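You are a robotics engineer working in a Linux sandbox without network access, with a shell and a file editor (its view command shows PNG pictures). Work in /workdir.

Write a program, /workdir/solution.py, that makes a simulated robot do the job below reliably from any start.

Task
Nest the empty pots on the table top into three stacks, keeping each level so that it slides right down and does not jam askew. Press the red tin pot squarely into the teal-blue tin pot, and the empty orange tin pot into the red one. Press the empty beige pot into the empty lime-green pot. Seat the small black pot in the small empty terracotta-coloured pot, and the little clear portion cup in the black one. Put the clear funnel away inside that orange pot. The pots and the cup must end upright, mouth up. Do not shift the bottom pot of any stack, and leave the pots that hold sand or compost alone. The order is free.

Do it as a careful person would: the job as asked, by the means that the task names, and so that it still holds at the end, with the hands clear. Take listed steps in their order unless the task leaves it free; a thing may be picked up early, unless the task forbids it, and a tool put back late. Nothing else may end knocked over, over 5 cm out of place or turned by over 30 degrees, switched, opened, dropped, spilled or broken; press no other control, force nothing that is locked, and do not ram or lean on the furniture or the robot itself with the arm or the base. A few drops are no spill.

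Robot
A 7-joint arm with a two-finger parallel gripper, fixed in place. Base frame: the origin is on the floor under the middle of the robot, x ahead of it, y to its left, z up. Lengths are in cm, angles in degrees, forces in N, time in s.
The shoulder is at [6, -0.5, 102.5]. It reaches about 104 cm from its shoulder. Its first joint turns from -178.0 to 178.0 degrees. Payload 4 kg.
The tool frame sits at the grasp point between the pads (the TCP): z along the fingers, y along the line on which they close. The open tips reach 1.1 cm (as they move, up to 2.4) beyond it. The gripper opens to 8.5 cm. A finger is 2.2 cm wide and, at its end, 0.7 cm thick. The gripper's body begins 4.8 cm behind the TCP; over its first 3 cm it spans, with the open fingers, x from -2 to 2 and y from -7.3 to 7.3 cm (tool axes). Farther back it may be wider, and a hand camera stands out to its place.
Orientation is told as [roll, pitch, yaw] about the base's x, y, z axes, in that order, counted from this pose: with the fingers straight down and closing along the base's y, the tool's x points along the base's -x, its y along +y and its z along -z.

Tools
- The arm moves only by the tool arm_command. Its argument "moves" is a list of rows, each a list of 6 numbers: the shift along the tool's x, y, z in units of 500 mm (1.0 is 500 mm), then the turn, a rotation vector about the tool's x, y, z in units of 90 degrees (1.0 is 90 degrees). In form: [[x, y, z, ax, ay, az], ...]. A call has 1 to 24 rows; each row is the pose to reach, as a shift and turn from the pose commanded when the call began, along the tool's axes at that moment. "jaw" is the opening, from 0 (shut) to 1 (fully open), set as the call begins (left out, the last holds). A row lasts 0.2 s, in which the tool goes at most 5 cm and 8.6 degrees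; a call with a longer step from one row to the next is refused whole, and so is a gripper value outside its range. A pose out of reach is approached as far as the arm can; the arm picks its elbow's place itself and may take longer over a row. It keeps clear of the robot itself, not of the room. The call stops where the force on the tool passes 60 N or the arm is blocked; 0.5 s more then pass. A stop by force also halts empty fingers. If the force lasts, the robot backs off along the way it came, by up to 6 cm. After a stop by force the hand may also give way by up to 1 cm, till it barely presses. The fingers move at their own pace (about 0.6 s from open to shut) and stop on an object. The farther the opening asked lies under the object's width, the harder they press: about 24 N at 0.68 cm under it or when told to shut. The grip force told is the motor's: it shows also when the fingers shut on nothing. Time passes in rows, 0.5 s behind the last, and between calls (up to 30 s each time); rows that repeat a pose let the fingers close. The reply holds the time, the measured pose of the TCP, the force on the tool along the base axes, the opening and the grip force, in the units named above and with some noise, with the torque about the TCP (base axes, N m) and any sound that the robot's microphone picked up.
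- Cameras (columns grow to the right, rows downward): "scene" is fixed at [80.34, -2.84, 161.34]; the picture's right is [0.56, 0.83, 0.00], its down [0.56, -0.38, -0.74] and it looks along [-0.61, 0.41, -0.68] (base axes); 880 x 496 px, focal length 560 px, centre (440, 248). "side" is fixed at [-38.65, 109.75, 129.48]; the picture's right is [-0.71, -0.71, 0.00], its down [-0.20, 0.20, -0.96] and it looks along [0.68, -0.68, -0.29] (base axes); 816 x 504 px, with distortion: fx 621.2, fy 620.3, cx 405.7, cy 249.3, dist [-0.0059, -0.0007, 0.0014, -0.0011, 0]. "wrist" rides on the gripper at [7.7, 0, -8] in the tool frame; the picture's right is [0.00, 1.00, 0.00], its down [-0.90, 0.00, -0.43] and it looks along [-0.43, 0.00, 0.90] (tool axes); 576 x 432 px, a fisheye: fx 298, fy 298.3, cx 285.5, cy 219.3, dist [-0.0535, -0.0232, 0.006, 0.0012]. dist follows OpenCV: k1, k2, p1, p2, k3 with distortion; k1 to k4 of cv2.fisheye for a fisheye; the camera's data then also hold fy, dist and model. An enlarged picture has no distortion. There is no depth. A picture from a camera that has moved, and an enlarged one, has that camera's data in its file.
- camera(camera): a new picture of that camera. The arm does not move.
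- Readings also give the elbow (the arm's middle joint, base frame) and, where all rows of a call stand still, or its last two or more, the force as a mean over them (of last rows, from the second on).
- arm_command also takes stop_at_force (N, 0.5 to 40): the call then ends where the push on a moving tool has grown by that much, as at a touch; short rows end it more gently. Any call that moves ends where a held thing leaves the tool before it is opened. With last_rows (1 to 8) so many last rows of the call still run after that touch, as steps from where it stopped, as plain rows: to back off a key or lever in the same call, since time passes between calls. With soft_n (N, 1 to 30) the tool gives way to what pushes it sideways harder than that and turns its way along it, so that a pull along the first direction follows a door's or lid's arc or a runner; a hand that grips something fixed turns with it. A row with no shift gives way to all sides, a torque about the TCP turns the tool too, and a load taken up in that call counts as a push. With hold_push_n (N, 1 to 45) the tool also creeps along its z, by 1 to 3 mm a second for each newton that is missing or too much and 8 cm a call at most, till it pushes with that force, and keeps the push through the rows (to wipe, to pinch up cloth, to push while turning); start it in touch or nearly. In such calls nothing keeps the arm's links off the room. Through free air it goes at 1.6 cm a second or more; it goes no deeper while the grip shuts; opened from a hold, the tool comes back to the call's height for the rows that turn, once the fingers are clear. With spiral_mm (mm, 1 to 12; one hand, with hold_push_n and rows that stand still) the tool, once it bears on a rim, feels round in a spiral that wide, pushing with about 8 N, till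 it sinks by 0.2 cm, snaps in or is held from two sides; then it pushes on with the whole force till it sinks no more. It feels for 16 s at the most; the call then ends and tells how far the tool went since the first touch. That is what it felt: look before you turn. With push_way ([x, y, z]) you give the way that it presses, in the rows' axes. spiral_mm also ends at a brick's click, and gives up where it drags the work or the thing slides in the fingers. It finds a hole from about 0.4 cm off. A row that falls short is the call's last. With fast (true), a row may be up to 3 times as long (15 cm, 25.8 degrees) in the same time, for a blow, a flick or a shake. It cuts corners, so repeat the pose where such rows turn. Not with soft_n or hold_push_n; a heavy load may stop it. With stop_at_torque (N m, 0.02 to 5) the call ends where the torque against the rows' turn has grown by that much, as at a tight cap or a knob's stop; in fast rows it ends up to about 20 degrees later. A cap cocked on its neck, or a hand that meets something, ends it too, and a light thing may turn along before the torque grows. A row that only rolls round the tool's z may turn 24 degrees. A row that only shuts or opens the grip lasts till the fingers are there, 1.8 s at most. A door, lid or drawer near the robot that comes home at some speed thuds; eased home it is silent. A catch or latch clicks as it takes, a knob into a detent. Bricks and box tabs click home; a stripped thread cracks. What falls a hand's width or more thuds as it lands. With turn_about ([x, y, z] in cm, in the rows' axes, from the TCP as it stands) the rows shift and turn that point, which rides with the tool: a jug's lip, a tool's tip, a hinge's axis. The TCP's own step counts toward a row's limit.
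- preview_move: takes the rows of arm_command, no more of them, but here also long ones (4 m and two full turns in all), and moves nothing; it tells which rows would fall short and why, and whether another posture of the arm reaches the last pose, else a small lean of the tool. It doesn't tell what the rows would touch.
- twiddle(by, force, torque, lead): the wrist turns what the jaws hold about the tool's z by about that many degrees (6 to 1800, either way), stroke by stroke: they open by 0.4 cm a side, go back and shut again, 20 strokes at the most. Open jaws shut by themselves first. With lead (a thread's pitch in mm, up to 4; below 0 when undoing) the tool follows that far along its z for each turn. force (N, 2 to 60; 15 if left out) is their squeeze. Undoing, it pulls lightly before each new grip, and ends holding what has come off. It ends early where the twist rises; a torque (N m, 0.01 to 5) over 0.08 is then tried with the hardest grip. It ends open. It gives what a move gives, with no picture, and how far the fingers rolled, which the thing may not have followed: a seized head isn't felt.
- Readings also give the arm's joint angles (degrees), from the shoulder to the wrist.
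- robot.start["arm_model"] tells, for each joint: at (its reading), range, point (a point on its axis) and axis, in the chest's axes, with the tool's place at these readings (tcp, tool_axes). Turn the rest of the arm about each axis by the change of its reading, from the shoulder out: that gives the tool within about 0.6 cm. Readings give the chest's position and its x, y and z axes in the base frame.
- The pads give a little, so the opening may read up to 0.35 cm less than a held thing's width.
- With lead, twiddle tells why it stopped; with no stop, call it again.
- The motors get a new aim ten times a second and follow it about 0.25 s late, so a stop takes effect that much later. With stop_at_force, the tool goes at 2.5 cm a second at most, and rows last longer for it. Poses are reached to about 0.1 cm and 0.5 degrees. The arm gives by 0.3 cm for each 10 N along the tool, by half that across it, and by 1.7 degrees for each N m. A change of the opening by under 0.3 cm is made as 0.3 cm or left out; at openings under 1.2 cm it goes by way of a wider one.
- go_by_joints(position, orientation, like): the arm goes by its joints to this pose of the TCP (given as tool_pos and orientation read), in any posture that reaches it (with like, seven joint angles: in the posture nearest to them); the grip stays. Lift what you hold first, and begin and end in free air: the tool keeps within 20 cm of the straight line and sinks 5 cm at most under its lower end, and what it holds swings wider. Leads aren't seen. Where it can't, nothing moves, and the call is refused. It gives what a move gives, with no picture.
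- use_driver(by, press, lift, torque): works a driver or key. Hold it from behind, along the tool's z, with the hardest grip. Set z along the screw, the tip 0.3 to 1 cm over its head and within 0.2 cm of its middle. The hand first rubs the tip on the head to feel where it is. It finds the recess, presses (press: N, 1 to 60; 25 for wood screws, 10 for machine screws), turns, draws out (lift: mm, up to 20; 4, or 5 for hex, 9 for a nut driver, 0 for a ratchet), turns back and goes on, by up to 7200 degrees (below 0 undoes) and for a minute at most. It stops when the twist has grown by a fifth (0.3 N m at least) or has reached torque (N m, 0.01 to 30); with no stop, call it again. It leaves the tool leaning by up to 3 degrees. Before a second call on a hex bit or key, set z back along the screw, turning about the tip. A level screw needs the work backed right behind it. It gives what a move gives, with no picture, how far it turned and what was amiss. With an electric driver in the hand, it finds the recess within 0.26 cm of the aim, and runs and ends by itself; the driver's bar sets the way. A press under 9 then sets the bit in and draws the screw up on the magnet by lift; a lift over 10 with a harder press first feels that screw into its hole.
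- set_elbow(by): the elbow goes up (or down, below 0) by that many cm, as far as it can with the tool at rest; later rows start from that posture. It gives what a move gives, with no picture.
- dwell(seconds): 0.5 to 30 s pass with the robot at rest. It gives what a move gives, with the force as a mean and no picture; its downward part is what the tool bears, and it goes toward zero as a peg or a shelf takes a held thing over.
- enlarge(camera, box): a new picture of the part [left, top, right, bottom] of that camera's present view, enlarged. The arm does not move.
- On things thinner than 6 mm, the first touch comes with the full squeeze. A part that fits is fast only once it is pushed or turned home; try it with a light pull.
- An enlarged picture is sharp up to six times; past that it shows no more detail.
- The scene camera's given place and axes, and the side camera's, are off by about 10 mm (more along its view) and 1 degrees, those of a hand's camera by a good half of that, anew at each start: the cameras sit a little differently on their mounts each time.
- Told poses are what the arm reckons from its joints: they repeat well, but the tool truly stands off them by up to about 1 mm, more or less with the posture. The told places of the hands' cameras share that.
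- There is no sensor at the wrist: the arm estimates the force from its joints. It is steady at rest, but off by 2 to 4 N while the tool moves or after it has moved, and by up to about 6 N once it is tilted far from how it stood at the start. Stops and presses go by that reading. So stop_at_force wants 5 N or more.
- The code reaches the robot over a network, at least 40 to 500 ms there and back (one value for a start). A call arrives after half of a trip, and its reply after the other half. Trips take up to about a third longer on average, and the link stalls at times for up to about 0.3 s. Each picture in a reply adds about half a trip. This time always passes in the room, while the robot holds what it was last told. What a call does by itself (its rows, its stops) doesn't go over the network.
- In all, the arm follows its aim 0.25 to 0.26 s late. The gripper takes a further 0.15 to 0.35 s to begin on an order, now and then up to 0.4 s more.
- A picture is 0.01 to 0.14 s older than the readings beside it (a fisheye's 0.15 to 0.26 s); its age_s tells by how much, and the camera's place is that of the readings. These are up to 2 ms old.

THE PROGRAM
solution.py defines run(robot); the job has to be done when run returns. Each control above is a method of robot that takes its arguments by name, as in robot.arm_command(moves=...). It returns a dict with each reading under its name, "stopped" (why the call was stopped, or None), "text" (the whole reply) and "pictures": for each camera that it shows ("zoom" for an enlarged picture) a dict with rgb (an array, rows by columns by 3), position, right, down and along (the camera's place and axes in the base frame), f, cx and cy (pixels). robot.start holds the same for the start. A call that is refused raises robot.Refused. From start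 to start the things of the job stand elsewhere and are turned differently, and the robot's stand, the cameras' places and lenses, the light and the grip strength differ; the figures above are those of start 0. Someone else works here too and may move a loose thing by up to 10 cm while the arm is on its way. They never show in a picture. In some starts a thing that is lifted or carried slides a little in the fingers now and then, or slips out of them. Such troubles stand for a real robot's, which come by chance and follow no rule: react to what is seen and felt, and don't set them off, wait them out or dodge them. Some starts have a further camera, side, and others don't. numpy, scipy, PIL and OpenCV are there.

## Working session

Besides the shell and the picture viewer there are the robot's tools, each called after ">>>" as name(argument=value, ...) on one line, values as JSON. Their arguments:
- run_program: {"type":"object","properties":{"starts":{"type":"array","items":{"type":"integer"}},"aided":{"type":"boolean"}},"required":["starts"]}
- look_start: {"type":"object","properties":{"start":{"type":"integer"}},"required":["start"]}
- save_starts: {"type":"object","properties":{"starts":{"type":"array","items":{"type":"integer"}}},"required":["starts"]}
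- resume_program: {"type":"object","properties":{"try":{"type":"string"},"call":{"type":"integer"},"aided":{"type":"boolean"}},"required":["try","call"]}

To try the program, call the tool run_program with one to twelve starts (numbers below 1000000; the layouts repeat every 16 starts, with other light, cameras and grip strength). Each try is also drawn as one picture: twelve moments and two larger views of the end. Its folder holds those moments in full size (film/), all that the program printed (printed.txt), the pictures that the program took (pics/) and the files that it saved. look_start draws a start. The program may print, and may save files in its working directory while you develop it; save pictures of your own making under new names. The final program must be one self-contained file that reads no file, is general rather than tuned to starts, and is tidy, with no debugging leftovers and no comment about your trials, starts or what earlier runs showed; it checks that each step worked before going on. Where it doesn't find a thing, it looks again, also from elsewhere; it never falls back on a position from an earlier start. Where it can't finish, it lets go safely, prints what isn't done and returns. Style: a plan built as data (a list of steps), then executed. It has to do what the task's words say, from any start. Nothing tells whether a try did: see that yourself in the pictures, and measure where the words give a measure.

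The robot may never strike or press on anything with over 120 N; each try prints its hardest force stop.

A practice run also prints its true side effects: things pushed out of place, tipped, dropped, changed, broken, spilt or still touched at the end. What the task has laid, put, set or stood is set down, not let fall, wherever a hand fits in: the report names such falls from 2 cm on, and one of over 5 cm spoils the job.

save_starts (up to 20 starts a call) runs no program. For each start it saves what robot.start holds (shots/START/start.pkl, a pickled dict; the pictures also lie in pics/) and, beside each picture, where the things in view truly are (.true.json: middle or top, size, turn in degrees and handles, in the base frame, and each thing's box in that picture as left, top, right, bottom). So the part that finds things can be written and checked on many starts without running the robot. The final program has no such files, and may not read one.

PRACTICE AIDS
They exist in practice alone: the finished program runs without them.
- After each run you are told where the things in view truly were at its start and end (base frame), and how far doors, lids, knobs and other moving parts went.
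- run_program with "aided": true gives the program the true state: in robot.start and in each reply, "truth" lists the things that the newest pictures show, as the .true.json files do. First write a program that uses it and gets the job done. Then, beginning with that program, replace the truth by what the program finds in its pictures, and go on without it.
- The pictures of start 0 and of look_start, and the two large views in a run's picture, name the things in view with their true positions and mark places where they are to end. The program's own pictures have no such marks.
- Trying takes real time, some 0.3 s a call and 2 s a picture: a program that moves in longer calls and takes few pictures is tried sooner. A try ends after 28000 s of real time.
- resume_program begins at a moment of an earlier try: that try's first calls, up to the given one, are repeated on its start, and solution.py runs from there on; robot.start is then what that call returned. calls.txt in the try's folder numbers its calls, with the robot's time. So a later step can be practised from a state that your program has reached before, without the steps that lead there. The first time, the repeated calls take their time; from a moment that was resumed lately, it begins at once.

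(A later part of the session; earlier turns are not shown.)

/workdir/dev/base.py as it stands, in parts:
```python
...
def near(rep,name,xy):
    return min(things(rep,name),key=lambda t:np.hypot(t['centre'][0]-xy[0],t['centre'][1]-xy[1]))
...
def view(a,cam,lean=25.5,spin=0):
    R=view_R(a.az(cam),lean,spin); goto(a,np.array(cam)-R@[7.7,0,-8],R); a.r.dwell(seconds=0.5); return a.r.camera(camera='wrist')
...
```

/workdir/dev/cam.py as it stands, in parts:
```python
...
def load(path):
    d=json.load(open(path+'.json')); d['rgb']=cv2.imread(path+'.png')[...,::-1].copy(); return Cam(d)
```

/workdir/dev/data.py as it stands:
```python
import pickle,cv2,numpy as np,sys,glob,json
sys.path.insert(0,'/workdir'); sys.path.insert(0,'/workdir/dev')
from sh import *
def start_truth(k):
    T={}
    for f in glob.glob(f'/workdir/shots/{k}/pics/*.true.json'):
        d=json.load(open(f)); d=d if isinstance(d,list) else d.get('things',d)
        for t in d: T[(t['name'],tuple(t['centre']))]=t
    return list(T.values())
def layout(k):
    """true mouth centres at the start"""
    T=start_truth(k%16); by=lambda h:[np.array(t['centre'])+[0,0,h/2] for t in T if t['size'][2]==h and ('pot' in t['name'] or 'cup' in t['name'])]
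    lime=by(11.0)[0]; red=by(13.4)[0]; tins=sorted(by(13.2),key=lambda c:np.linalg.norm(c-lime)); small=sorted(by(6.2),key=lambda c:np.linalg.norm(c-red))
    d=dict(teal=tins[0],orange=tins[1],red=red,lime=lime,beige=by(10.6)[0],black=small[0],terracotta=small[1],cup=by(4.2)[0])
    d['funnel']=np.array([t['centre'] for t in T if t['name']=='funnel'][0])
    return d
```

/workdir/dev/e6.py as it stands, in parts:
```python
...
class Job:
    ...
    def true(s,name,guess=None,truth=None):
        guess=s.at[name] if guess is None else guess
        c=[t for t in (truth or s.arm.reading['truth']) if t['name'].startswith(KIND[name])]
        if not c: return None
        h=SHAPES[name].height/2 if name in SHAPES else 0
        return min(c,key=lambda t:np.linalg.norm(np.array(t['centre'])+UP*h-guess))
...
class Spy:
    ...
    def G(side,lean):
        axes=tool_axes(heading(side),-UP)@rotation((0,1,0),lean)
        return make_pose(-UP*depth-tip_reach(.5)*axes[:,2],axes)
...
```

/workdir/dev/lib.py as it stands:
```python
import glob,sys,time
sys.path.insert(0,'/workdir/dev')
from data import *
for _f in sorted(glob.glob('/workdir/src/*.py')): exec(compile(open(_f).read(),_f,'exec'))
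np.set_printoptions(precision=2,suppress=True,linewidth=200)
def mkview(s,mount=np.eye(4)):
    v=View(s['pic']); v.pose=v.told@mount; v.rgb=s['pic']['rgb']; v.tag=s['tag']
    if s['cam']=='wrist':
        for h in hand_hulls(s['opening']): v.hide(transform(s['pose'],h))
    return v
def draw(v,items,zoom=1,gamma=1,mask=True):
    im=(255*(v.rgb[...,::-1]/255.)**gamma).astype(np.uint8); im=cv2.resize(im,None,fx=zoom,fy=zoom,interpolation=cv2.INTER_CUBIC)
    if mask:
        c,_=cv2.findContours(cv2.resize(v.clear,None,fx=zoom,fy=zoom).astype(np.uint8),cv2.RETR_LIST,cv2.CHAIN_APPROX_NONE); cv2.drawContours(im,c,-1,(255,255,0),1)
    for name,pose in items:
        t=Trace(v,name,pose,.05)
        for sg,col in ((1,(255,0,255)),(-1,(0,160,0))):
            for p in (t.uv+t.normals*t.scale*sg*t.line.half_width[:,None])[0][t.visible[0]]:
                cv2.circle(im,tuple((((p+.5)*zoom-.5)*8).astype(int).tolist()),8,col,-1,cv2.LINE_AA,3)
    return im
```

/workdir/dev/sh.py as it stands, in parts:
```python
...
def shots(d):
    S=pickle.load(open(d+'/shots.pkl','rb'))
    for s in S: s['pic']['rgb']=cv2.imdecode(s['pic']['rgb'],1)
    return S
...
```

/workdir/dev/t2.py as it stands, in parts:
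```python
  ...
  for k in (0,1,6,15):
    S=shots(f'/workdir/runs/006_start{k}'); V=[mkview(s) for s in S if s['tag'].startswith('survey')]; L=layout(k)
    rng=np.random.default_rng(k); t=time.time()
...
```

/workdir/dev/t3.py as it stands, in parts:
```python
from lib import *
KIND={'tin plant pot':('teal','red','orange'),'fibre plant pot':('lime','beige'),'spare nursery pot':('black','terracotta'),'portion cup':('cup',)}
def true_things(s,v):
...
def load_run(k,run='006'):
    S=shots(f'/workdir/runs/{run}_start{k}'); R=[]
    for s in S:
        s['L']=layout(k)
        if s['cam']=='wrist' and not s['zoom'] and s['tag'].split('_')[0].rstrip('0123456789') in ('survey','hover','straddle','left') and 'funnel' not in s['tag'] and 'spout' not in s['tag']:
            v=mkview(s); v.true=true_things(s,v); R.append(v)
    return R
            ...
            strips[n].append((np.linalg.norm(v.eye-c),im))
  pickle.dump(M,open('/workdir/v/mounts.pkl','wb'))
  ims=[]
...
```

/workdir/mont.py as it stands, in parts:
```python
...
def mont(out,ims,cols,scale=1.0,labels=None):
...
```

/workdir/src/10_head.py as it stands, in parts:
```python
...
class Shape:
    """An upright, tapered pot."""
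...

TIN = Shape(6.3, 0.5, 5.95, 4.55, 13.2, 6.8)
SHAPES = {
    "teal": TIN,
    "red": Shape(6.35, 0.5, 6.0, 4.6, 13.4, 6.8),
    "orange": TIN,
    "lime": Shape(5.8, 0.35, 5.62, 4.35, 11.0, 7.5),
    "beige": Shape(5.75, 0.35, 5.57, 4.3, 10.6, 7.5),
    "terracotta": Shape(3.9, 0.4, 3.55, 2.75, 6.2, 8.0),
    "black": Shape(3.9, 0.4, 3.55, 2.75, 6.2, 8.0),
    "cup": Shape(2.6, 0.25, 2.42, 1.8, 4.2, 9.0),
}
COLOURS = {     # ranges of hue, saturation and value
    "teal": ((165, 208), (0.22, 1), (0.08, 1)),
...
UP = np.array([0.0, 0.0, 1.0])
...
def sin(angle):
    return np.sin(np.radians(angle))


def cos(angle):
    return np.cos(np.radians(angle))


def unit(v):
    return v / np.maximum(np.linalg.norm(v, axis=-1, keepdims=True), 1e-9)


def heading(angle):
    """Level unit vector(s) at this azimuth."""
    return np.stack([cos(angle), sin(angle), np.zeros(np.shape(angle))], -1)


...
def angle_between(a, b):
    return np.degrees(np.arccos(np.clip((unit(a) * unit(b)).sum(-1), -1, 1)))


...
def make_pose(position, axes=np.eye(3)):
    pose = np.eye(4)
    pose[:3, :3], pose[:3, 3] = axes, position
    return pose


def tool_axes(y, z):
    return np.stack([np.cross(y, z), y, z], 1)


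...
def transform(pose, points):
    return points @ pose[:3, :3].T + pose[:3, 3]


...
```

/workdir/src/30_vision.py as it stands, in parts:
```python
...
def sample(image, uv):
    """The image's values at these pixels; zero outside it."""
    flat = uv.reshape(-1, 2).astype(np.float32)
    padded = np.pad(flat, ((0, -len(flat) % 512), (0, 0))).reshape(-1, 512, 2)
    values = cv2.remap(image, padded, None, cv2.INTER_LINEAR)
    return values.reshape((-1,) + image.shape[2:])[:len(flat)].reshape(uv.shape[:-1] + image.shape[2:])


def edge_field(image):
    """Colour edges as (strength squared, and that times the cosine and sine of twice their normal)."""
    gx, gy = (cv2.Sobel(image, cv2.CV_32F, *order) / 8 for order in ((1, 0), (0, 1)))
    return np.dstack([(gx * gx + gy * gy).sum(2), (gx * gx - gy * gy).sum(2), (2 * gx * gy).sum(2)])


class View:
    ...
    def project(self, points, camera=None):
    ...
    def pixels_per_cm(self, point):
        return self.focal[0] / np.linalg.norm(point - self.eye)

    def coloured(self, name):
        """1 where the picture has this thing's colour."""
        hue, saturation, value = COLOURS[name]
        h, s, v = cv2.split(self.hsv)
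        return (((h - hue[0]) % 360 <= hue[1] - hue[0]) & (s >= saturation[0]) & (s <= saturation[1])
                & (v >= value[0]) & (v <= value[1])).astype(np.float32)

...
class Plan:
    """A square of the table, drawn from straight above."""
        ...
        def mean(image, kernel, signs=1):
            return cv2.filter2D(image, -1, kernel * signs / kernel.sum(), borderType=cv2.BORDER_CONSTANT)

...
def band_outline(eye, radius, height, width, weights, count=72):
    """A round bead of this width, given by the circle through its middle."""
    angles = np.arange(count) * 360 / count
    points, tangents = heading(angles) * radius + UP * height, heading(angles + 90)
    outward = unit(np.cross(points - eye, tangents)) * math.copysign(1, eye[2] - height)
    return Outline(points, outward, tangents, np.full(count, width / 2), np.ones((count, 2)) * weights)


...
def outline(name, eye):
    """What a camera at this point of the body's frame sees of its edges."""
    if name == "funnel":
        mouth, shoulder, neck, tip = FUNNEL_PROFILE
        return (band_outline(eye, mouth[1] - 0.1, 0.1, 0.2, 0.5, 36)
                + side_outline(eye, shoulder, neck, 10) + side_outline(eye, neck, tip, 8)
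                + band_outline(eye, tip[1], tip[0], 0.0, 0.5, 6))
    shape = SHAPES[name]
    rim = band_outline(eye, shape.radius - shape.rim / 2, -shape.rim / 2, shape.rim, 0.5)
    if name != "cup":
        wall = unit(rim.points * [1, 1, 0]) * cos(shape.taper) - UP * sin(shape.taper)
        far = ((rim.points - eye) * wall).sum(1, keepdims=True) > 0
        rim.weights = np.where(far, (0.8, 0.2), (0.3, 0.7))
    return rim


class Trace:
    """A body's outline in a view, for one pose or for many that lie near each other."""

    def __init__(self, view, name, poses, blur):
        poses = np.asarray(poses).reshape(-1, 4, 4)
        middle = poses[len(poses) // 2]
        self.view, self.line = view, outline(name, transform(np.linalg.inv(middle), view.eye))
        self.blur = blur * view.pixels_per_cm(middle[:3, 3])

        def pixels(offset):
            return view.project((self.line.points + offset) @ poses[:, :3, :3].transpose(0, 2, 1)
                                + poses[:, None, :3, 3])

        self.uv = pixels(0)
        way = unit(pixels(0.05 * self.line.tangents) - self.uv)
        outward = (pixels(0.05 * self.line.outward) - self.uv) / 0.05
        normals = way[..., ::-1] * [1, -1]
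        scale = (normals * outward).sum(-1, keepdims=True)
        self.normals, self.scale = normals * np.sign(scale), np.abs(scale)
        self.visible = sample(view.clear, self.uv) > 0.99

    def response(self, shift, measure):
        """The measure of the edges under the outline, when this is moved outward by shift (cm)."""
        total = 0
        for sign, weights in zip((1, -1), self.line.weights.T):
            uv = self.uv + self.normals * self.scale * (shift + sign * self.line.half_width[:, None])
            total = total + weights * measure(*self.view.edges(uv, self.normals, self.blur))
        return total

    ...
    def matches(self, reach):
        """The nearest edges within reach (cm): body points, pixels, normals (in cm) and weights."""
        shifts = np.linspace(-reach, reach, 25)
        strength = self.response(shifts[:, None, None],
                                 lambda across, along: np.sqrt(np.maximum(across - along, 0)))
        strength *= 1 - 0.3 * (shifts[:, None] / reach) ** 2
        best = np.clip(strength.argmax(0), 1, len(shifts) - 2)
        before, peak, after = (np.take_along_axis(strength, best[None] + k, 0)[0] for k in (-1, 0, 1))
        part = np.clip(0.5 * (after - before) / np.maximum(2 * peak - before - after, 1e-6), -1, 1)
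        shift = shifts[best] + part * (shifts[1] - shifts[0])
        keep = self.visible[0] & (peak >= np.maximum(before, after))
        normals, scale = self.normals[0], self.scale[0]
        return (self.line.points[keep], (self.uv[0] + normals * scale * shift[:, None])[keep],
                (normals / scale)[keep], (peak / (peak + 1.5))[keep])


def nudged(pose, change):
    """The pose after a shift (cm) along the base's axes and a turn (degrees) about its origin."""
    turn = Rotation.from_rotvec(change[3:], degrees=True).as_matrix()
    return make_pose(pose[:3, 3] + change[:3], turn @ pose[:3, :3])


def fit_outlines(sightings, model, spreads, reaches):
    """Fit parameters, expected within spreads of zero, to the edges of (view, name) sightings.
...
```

View /workdir/v/a.png

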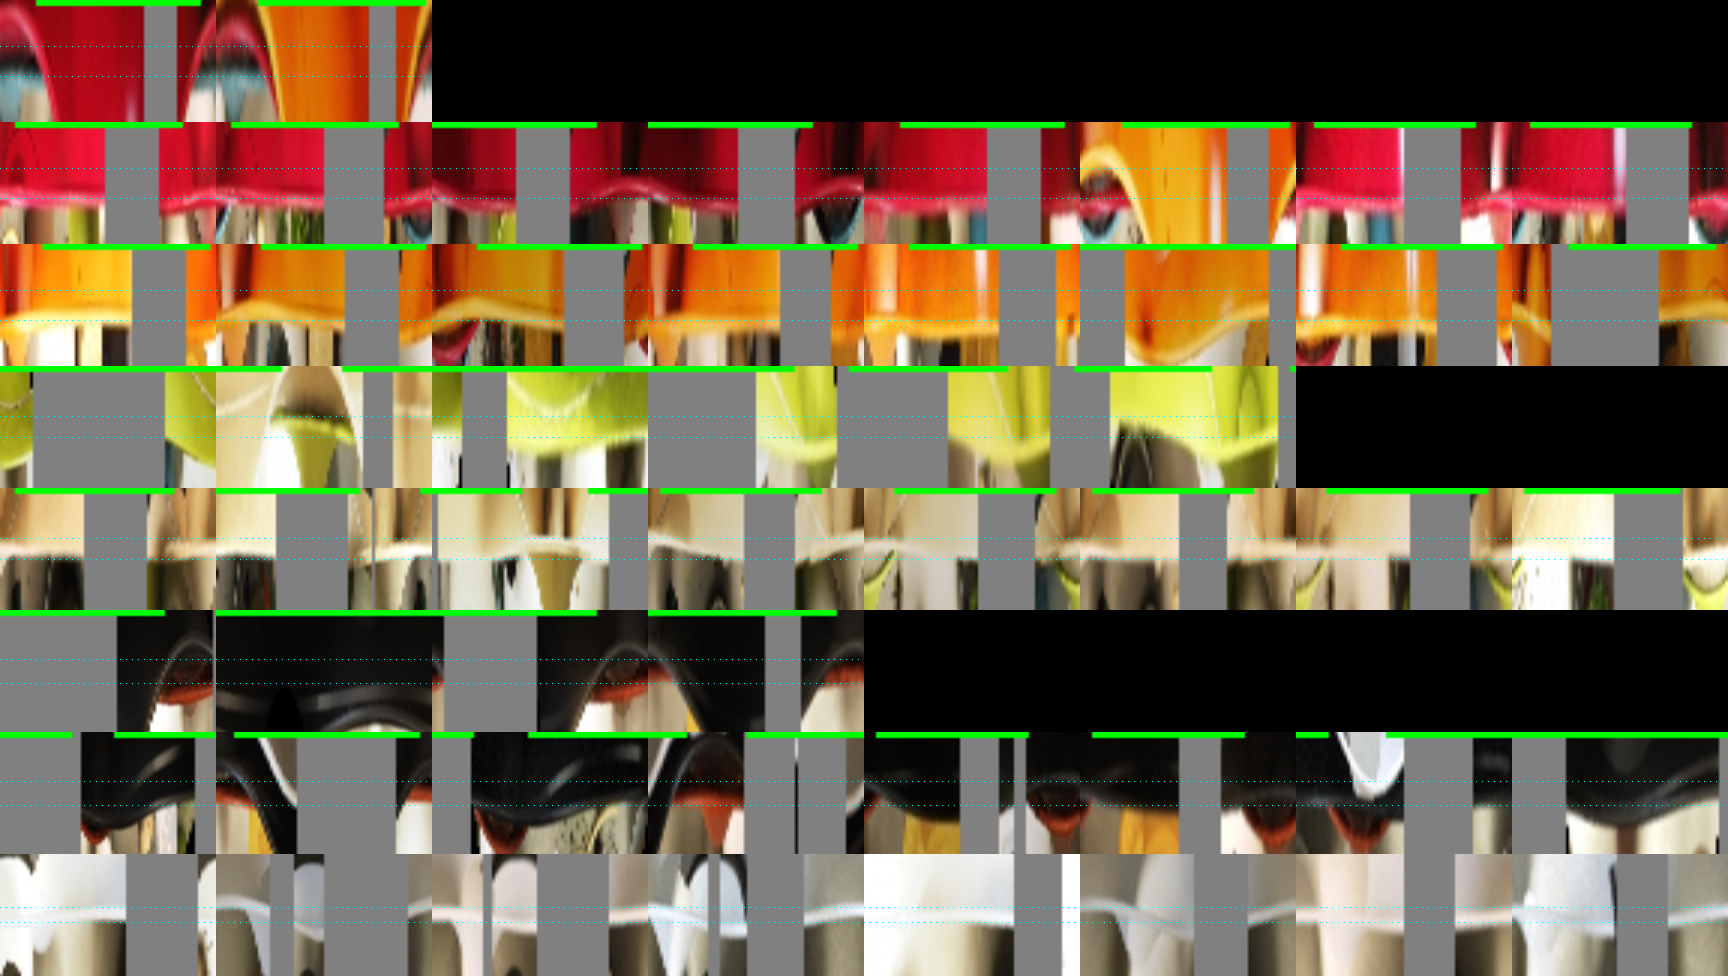

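```bash
cd /workdir/dev; cat > t4.py <<'E'
from t3 import *
import dataclasses
print({(t['name'],tuple(t['size'])) for k in range(16) for t in start_truth(k) if 'pot' in t['name'] or 'cup' in t['name']})
for n,(r,w) in dict(teal=(6.45,.3),orange=(6.45,.3),red=(6.5,.3),lime=(5.95,.25),beige=(5.72,.25),black=(4.05,.3),terracotta=(4.05,.3),cup=(2.62,.25)).items(): SHAPES[n]=dataclasses.replace(SHAPES[n],radius=r,rim=w)
runs={k:load_run(k) for k in (0,1,6,15)}
for it in range(2):
  M={}; strips={n:[] for n in SHAPES}; dr={n:[] for n in SHAPES}
  for k,V in runs.items():
    for v in V:
        if v.tag=='left_red': v.true.pop('teal',0)
        if not v.tag.startswith('survey'):
            i=['red','orange','beige','black','cup'].index(v.tag.split('_')[1])+v.tag.startswith('left')
            for n in ['teal','red','lime','terracotta'][:i]: v.true.pop(n,0)
    sight=[(v,n) for v in V for n,c in v.true.items() if Trace(v,n,make_pose(c),.1).visible.mean()>.45 and angle_between(v.eye-c,UP)<50]
    model=lambda p,v,n:(v.told@nudged(np.eye(4),p),make_pose(v.true[n]))
    p=fit_outlines(sight,model,np.array([.5,.5,1]+[.6]*3),(1.6,1,.6,.35,.25)); M[k]=nudged(np.eye(4),p); print(k,len(sight),p)
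    for v,n in sight:
        c=v.true[n]; v.pose=v.told@M[k]; t=Trace(v,n,make_pose(c),.03); P,px,N,w=t.matches(.35); e=((px-v.project(P+c))*N).sum(1)
        far=((P+c-v.eye)*(unit(P*[1,1,0])-.12*UP)).sum(1)>0
        dr[n].append((np.linalg.norm(v.eye-c),np.median(e[far]) if far.sum()>8 else np.nan,np.median(e[~far]) if (~far).sum()>8 else np.nan))
        sh=np.linspace(-1,1,61); uv=t.uv[0][None]+(t.normals*t.scale)[0][None]*sh[:,None,None]
        im=sample(v.rgb[...,::-1].copy(),uv); im[:,~t.visible[0]]=128
        if n!='cup': im[:3,t.line.weights[:,0]>.5]=(0,255,0)
        im=cv2.resize(im,None,fx=3,fy=2,interpolation=cv2.INTER_LINEAR)
        for sg in (-1,1): im[int(61+sg*SHAPES[n].rim/2*60),::6]=(255,255,0)
        strips[n].append((np.linalg.norm(v.eye-c),im))
  for n in SHAPES:
    a=np.array(dr[n]); near=a[:,0]<27
    print(n,SHAPES[n].radius,'close',near.sum(),np.nanmedian(a[near,1:],0) if near.any() else '','survey',np.nanmedian(a[~near,1:],0)); SHAPES[n]=dataclasses.replace(SHAPES[n],radius=round(SHAPES[n].radius+np.nanmedian(a[:,1]),2))
pickle.dump(M,open('/workdir/v/mounts.pkl','wb'))
ims=[]
for n in SHAPES:
    s=[i for _,i in sorted(strips[n],key=lambda x:x[0])]; s=s[::max(1,len(s)//10)][:8]; ims+=s+[np.zeros_like(s[0])]*(8-len(s))
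mont('/workdir/v/a.png',ims,8,1)
E
python t4.py 2>/dev/null
```

```text
{('fibre plant pot', (11.8, 11.5, 10.6)), ('spare nursery pot', (7.8, 7.8, 6.2)), ('fibre plant pot', (11.9, 11.6, 11.0)), ('tin plant pot', (13.0, 12.7, 13.4)), ('tin plant pot', (12.9, 12.6, 13.2)), ('portion cup', (5.2, 5.2, 4.2))}
0 46 [-0.11  0.21  1.73 -0.    0.24 -0.09]
1 47 [-0.17 -0.02  0.48  0.45 -0.15 -0.06]
6 50 [ 0.09  0.13 -0.03  0.05 -0.63  0.27]
15 52 [ 0.49  0.18 -0.28 -0.51  0.58  0.54]
teal 6.45 close 0  survey [0.03 0.22]
red 6.5 close 8 [0.15 0.11] survey [0.12 0.17]
orange 6.45 close 10 [0.09 0.14] survey [0.06 0.16]
lime 5.95 close 5 [0.09 0.08] survey [-0.    0.16]
beige 5.72 close 11 [0.03 0.11] survey [0.04 0.09]
terracotta 4.05 close 0  survey [-0.   -0.02]
black 4.05 close 29 [-0.02  0.05] survey [-0.05  0.03]
cup 2.62 close 8 [0.07 0.04] survey [0.11 0.04]
0 42 [-0.11  0.19  1.71 -0.04  0.27 -0.08]
1 46 [-0.13 -0.13  0.41  0.28 -0.2  -0.05]
6 49 [ 0.07  0.1  -0.06  0.02 -0.61  0.28]
15 53 [ 0.51  0.14 -0.29 -0.56  0.52  0.58]
teal 6.48 close 0  survey [0.03 0.19]
red 6.63 close 7 [0.07 0.01] survey [0.05 0.07]
orange 6.52 close 10 [0.07 0.11] survey [0.05 0.1 ]
lime 5.95 close 3 [-0.   0.1] survey [0.   0.14]
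beige 5.75 close 11 [0.02 0.09] survey [0.03 0.09]
terracotta 4.05 close 0  survey [-0.01 -0.04]
black 4.02 close 29 [0.01 0.09] survey [-0.03  0.05]
cup 2.73 close 8 [-0.   -0.03] survey [0.05 0.01]
```

View /workdir/v/a.png

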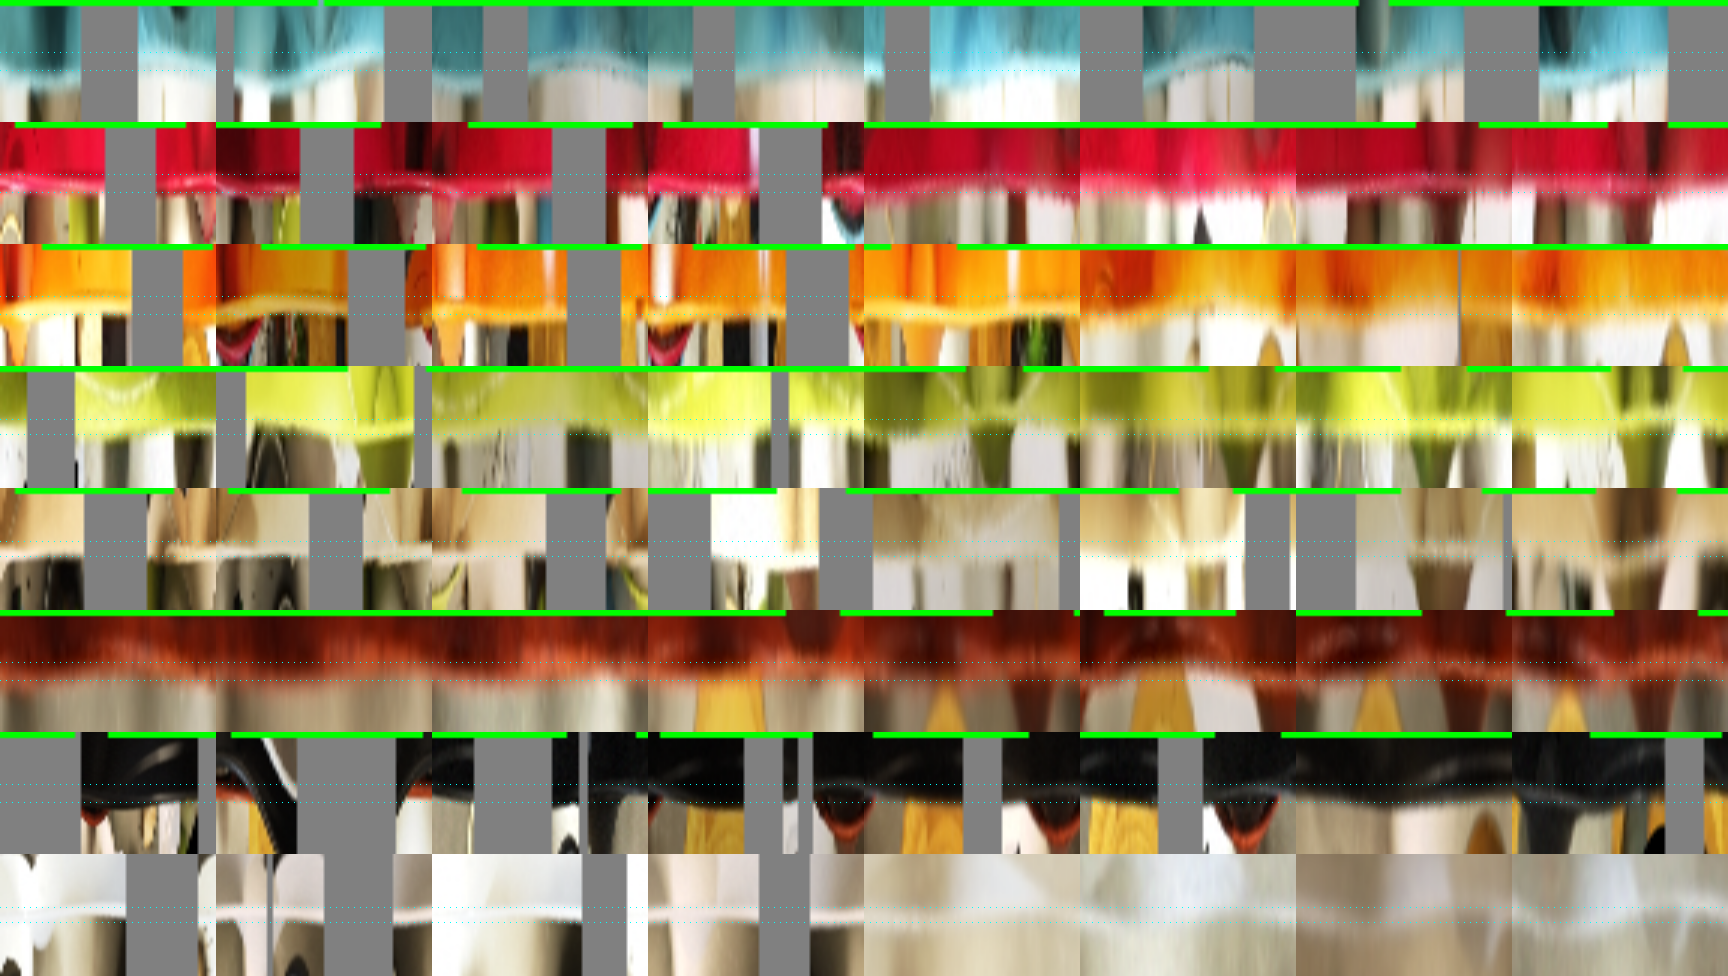

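```bash
cd /workdir; python - <<'E'
s=open('src/10_head.py').read()
a=s.index('TIN = Shape'); b=s.index('COLOURS')
s=s[:a]+'''SHAPES = {
    "teal": Shape(6.52, 0.3, 5.95, 4.55, 13.2, 6.8),
    "red": Shape(6.66, 0.3, 6.0, 4.6, 13.4, 6.8),
    "orange": Shape(6.56, 0.3, 5.95, 4.55, 13.2, 6.8),
    "lime": Shape(5.95, 0.25, 5.62, 4.35, 11.0, 7.5),
    "beige": Shape(5.77, 0.25, 5.57, 4.3, 10.6, 7.5),
    "terracotta": Shape(4.03, 0.3, 3.55, 2.75, 6.2, 8.0),
    "black": Shape(4.03, 0.3, 3.55, 2.75, 6.2, 8.0),
    "cup": Shape(2.72, 0.25, 2.42, 1.8, 4.2, 9.0),
}
'''+s[b:]
open('src/10_head.py','w').write(s)
s=open('src/30_vision.py').read()
a=s.index("    rim = band_outline(eye, shape.radius"); b=s.index("class Trace")
s=s[:a]+'''    weights = (0.5, 0.5) if name == "cup" else (0.65, 0.35)
    return band_outline(eye, shape.radius - shape.rim / 2, -shape.rim / 2, shape.rim, weights)


'''+s[b:]
open('src/30_vision.py','w').write(s)
E
cd dev; cat > t5.py <<'E'
from lib import *
M=pickle.load(open('/workdir/v/mounts.pkl','rb')); ims=[]
for k in (0,1,6,15):
    S=shots(f'/workdir/runs/006_start{k}'); V=[mkview(s,M[k]) for s in S if s['tag'].startswith('survey')]; L=layout(k)
    plan=Plan(L['funnel'],24,.15); pts=np.dstack([plan.xy,np.full(plan.xy.shape[:2],87.3)]); A=0;W=0;B=0;E=0
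    for v in V:
        uv=v.project(pts).astype(np.float32); rays=v.eye-pts; w=(rays[...,2]**2/(rays**2).sum(2))**2*cv2.remap(v.clear,uv,None,0)
        lab=cv2.remap(v.lab,uv,None,1); pale=cv2.remap(v.coloured('funnel'),uv,None,1)
        w=w*(.02+pale); A=A+lab*w[...,None]; W=W+w
        wp=(w*(pale>.9)).astype(np.float32); bg=cv2.GaussianBlur(lab[...,2]*wp,None,18)/(cv2.GaussianBlur(wp,None,18)+1e-4)
        B=B+(bg-lab[...,2])*wp
        f=edge_field(cv2.GaussianBlur(lab,None,1.0)); E=E+f[...,1:]/(f[...,:1]+.5**2)*cv2.erode(wp,np.ones((5,5)))[...,None]
    lab=(A/(W[...,None]+1e-6)).astype(np.float32); ims.append((cv2.cvtColor(lab,cv2.COLOR_Lab2BGR)*255).astype(np.uint8))
    ims.append(cv2.cvtColor(np.clip(100+25*B/(W+.3),0,255).astype(np.uint8),cv2.COLOR_GRAY2BGR))
    E=E/(W[...,None]+.3); hsv=np.dstack([(np.degrees(np.arctan2(E[...,1],E[...,0]))%360)/2,255+0*W,np.clip(400*np.hypot(E[...,0],E[...,1]),0,255)]).astype(np.uint8); ims.append(cv2.cvtColor(hsv,cv2.COLOR_HSV2BGR))
mont('/workdir/v/a.png',ims[0::3]+ims[1::3]+ims[2::3],4,1.3)
E
python t5.py
```

```text
(no output)
```

View /workdir/v/a.png

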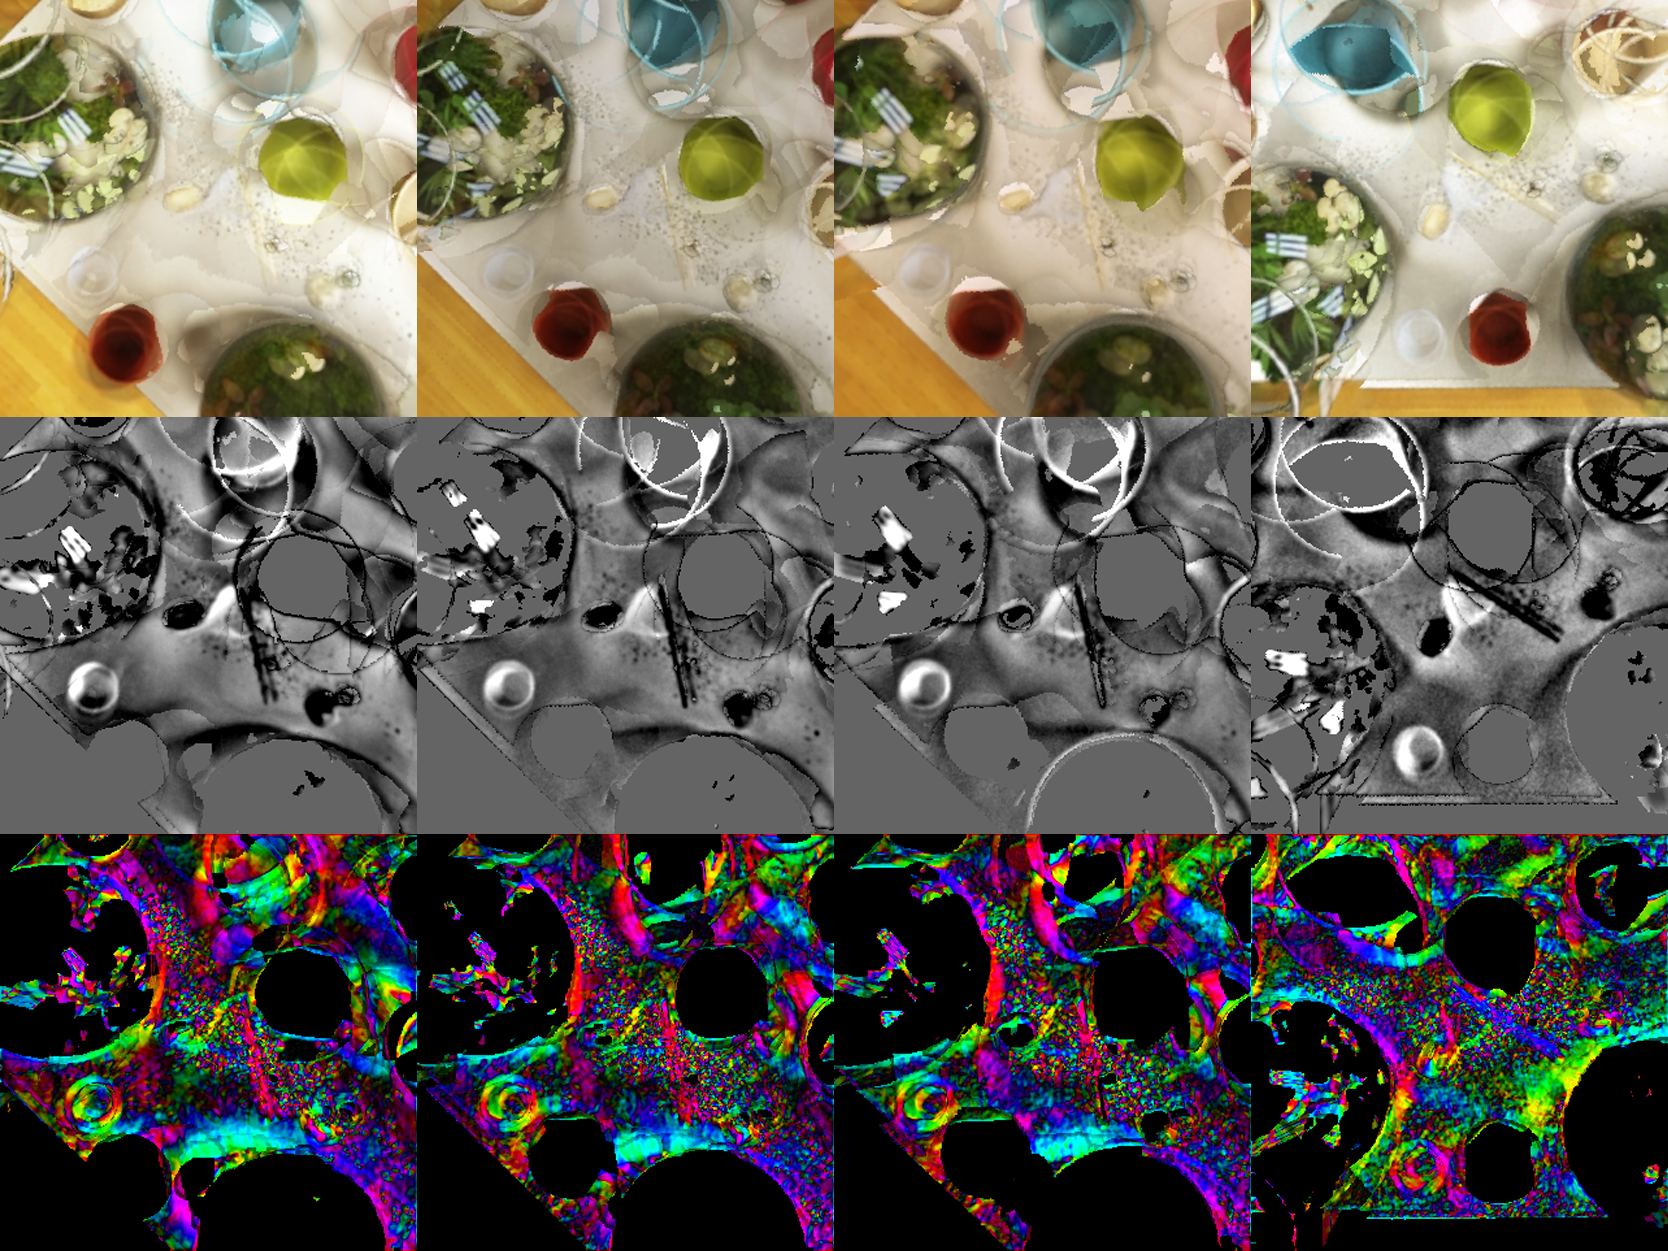

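```bash
cd /workdir; python - <<'E'
s=open('src/30_vision.py').read()
a=s.index("        def pixels(offset):"); b=s.index("        self.visible = sample")
s=s[:a]+'''        self.uv = view.project(self.line.points @ poses[:, :3, :3].transpose(0, 2, 1) + poses[:, None, :3, 3])
        way, outward = ((view.project(transform(middle, self.line.points + 0.05 * direction))
                         - self.uv[len(poses) // 2]) / 0.05
                        for direction in (self.line.tangents, self.line.outward))
        normals = unit(way)[:, ::-1] * [1, -1]
        scale = (normals * outward).sum(1, keepdims=True)
        self.normals, self.scale = normals * np.sign(scale), np.abs(scale) + 1e-6
'''+s[b:]
s=s.replace('''        normals, scale = self.normals[0], self.scale[0]
        return (self.line.points[keep], (self.uv[0] + normals * scale * shift[:, None])[keep],
                (normals / scale)[keep], (peak / (peak + 1.5))[keep])''','''        pixels = self.uv[0] + self.normals * self.scale * shift[:, None]
        return (self.line.points[keep], pixels[keep], (self.normals / self.scale)[keep],
                (peak / (peak + 1.5))[keep])''')
open('src/30_vision.py','w').write(s)
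E
cd dev; sed -i 's/(t.normals\*t.scale)\[0\]\[None\]/(t.normals*t.scale)[None]/' t3.py t4.py; cat > t6.py <<'E'
from lib import *
M=pickle.load(open('/workdir/v/mounts.pkl','rb'))
def lying(xy,yaw,table=85):
    d=heading(yaw); axis=d*cos(19)-UP*sin(19)
    return make_pose(np.array([*xy,table+2.37])-1.6*axis,tool_axes(np.cross(UP,d),axis))
def prep(v,boost,close):
    lab=v.lab0.copy()
    if close:
        k=int(max(3,round(.3*v.ppc))|1); L=cv2.morphologyEx(lab[...,0],cv2.MORPH_CLOSE,cv2.getStructuringElement(2,(k,k))); lab[...,0]=L
    lab[...,2]*=boost; v.lab=lab; v._edges={}
def scores(v,poses,blur):
    t=Trace(v,'funnel',poses,blur); vis=t.visible
    agree=t.response(0,lambda a,b:(a-b)/(a+b+1.0))
    B=cv2.GaussianBlur(v.lab0[...,2],None,max(.7,t.blur)); d=t.normals*t.scale*.3
    c=sample(B,t.uv+d)-sample(B,t.uv-d); sgn=c/(np.abs(c)+1.5); side=np.ones(t.uv.shape[1]); side[:36]=0; side[-6:]=0
    inside=sample(v.pale,t.uv-d)
    return np.stack([(agree*vis*inside).sum(1),(sgn*vis*side*inside).sum(1)*2,vis.sum(1)],-1)
for k in (0,1,6,15):
    S=shots(f'/workdir/runs/006_start{k}'); L=layout(k); yaw0=151-45*(k==15)
    c=L['funnel']-2.4*heading(yaw0)*cos(19)
    sets={'survey':[s for s in S if s['tag'].startswith('survey')],'tiles':[s for s in S if s['tag'].startswith('tile')]}
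    for s in S:
        if s['tag'] in ('hover_funnel','straddle_funnel','over_black','left_beige','hover_cup','over_beige'): sets[s['tag']]=[s]
    g=np.arange(-1.8,1.81,.3); G=np.array([(x,y) for x in g for y in g])
    for tag,ss in sets.items():
        V=[mkview(s,M[k]) for s in ss]; V=[v for v in V if Trace(v,'funnel',lying(c[:2],yaw0),.1).visible.mean()>.7 and angle_between(v.eye-c,UP)<50]
        if not V: continue
        for v in V: v.lab0=v.lab; v.ppc=v.pixels_per_cm(c); v.pale=v.coloured('funnel')
        out=[]
        for boost,close in ((1,0),(3,0),(3,1)):
            for v in V: prep(v,boost,close)
            R=[]
            for yaw in yaw0+np.arange(0,360,10):
                P=np.tile(lying(c[:2],yaw),(len(G),1,1)); P[:,:2,3]+=G
                r=sum(scores(v,P,.12) for v in V); R.append(r[:,:2]/(r[:,2:]+8))
            R=np.array(R); good=np.zeros(R.shape[:2],bool); good[[0,1,-1]]=np.hypot(*G.T)<.7; bad=np.ones(R.shape[:2],bool); bad[[0,1,2,-1,-2]]=np.hypot(*G.T)>1.3
            f=lambda x:f'{x[good].max():.2f}/{x[bad].max():.2f}'
            out.append(f'b{boost}c{close} '+f(R[...,0])+' sum '+f(R.mean(-1)))
        print(k,f'{tag:16s}',len(V),'sign',f(R[...,1]),' | '.join(out))
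E
time python t6.py
```

```text
0 survey           5 sign 0.60/0.43 b1c0 0.29/0.14 sum 0.43/0.27 | b3c0 0.34/0.19 sum 0.46/0.28 | b3c1 0.34/0.20 sum 0.46/0.28
0 tiles            3 sign 0.70/0.50 b1c0 0.31/0.14 sum 0.48/0.29 | b3c0 0.39/0.16 sum 0.52/0.31 | b3c1 0.40/0.18 sum 0.53/0.31
0 over_beige       1 sign 0.58/0.47 b1c0 0.28/0.18 sum 0.42/0.31 | b3c0 0.35/0.20 sum 0.45/0.33 | b3c1 0.35/0.20 sum 0.46/0.33
0 left_beige       1 sign 0.61/0.45 b1c0 0.27/0.17 sum 0.42/0.30 | b3c0 0.36/0.22 sum 0.47/0.32 | b3c1 0.38/0.24 sum 0.48/0.32
0 over_black       1 sign 0.50/0.51 b1c0 0.23/0.21 sum 0.37/0.29 | b3c0 0.32/0.23 sum 0.41/0.30 | b3c1 0.33/0.22 sum 0.41/0.30
0 hover_funnel     1 sign 0.73/0.60 b1c0 0.42/0.14 sum 0.57/0.34 | b3c0 0.50/0.16 sum 0.61/0.34 | b3c1 0.51/0.16 sum 0.62/0.34
1 survey           5 sign 0.57/0.41 b1c0 0.28/0.11 sum 0.41/0.25 | b3c0 0.33/0.16 sum 0.44/0.26 | b3c1 0.34/0.17 sum 0.45/0.27
1 tiles            3 sign 0.63/0.41 b1c0 0.26/0.10 sum 0.42/0.23 | b3c0 0.33/0.13 sum 0.46/0.24 | b3c1 0.35/0.14 sum 0.47/0.25
1 over_beige       1 sign 0.00/0.39 b1c0 0.03/0.08 sum 0.01/0.22 | b3c0 0.04/0.11 sum 0.02/0.23 | b3c1 0.03/0.11 sum 0.02/0.23
1 left_beige       1 sign 0.12/0.29 b1c0 0.04/0.11 sum 0.06/0.18 | b3c0 0.05/0.13 sum 0.06/0.20 | b3c1 0.05/0.13 sum 0.06/0.20
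1 over_black       1 sign 0.30/0.44 b1c0 0.21/0.17 sum 0.22/0.24 | b3c0 0.26/0.22 sum 0.24/0.25 | b3c1 0.26/0.26 sum 0.25/0.26
1 hover_funnel     1 sign 0.73/0.58 b1c0 0.43/0.14 sum 0.57/0.32 | b3c0 0.49/0.15 sum 0.61/0.32 | b3c1 0.51/0.16 sum 0.62/0.32
6 survey           5 sign 0.63/0.41 b1c0 0.31/0.12 sum 0.46/0.25 | b3c0 0.35/0.17 sum 0.49/0.26 | b3c1 0.36/0.17 sum 0.49/0.26
6 tiles            3 sign 0.64/0.43 b1c0 0.24/0.11 sum 0.43/0.25 | b3c0 0.32/0.14 sum 0.47/0.26 | b3c1 0.34/0.16 sum 0.48/0.27
6 over_beige       1 sign 0.00/0.32 b1c0 0.03/0.06 sum 0.02/0.18 | b3c0 0.04/0.09 sum 0.02/0.19 | b3c1 0.04/0.09 sum 0.02/0.19
6 left_beige       1 sign 0.08/0.24 b1c0 0.04/0.08 sum 0.04/0.15 | b3c0 0.06/0.10 sum 0.04/0.17 | b3c1 0.06/0.10 sum 0.04/0.17
6 over_black       1 sign 0.33/0.43 b1c0 0.21/0.18 sum 0.23/0.24 | b3c0 0.26/0.21 sum 0.25/0.25 | b3c1 0.26/0.21 sum 0.25/0.26
6 hover_funnel     1 sign 0.74/0.59 b1c0 0.44/0.15 sum 0.58/0.33 | b3c0 0.49/0.17 sum 0.61/0.33 | b3c1 0.50/0.17 sum 0.61/0.33
15 survey           5 sign 0.62/0.46 b1c0 0.28/0.10 sum 0.43/0.26 | b3c0 0.33/0.14 sum 0.46/0.27 | b3c1 0.33/0.15 sum 0.46/0.28
15 tiles            3 sign 0.67/0.49 b1c0 0.28/0.11 sum 0.46/0.26 | b3c0 0.35/0.14 sum 0.49/0.28 | b3c1 0.37/0.15 sum 0.50/0.28
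15 over_beige       1 sign 0.33/0.60 b1c0 0.06/0.21 sum 0.19/0.34 | b3c0 0.07/0.24 sum 0.19/0.36 | b3c1 0.07/0.24 sum 0.19/0.36
15 left_beige       1 sign 0.20/0.34 b1c0 0.07/0.16 sum 0.14/0.19 | b3c0 0.08/0.19 sum 0.14/0.20 | b3c1 0.07/0.19 sum 0.14/0.20
15 over_black       1 sign 0.27/0.45 b1c0 0.12/0.15 sum 0.18/0.26 | b3c0 0.14/0.19 sum 0.18/0.26 | b3c1 0.14/0.20 sum 0.18/0.26
15 hover_funnel     1 sign 0.75/0.59 b1c0 0.45/0.15 sum 0.60/0.33 | b3c0 0.50/0.17 sum 0.63/0.33 | b3c1 0.51/0.17 sum 0.63/0.33
real	0m28.544s
user	0m28.458s
sys	0m0.400s
```

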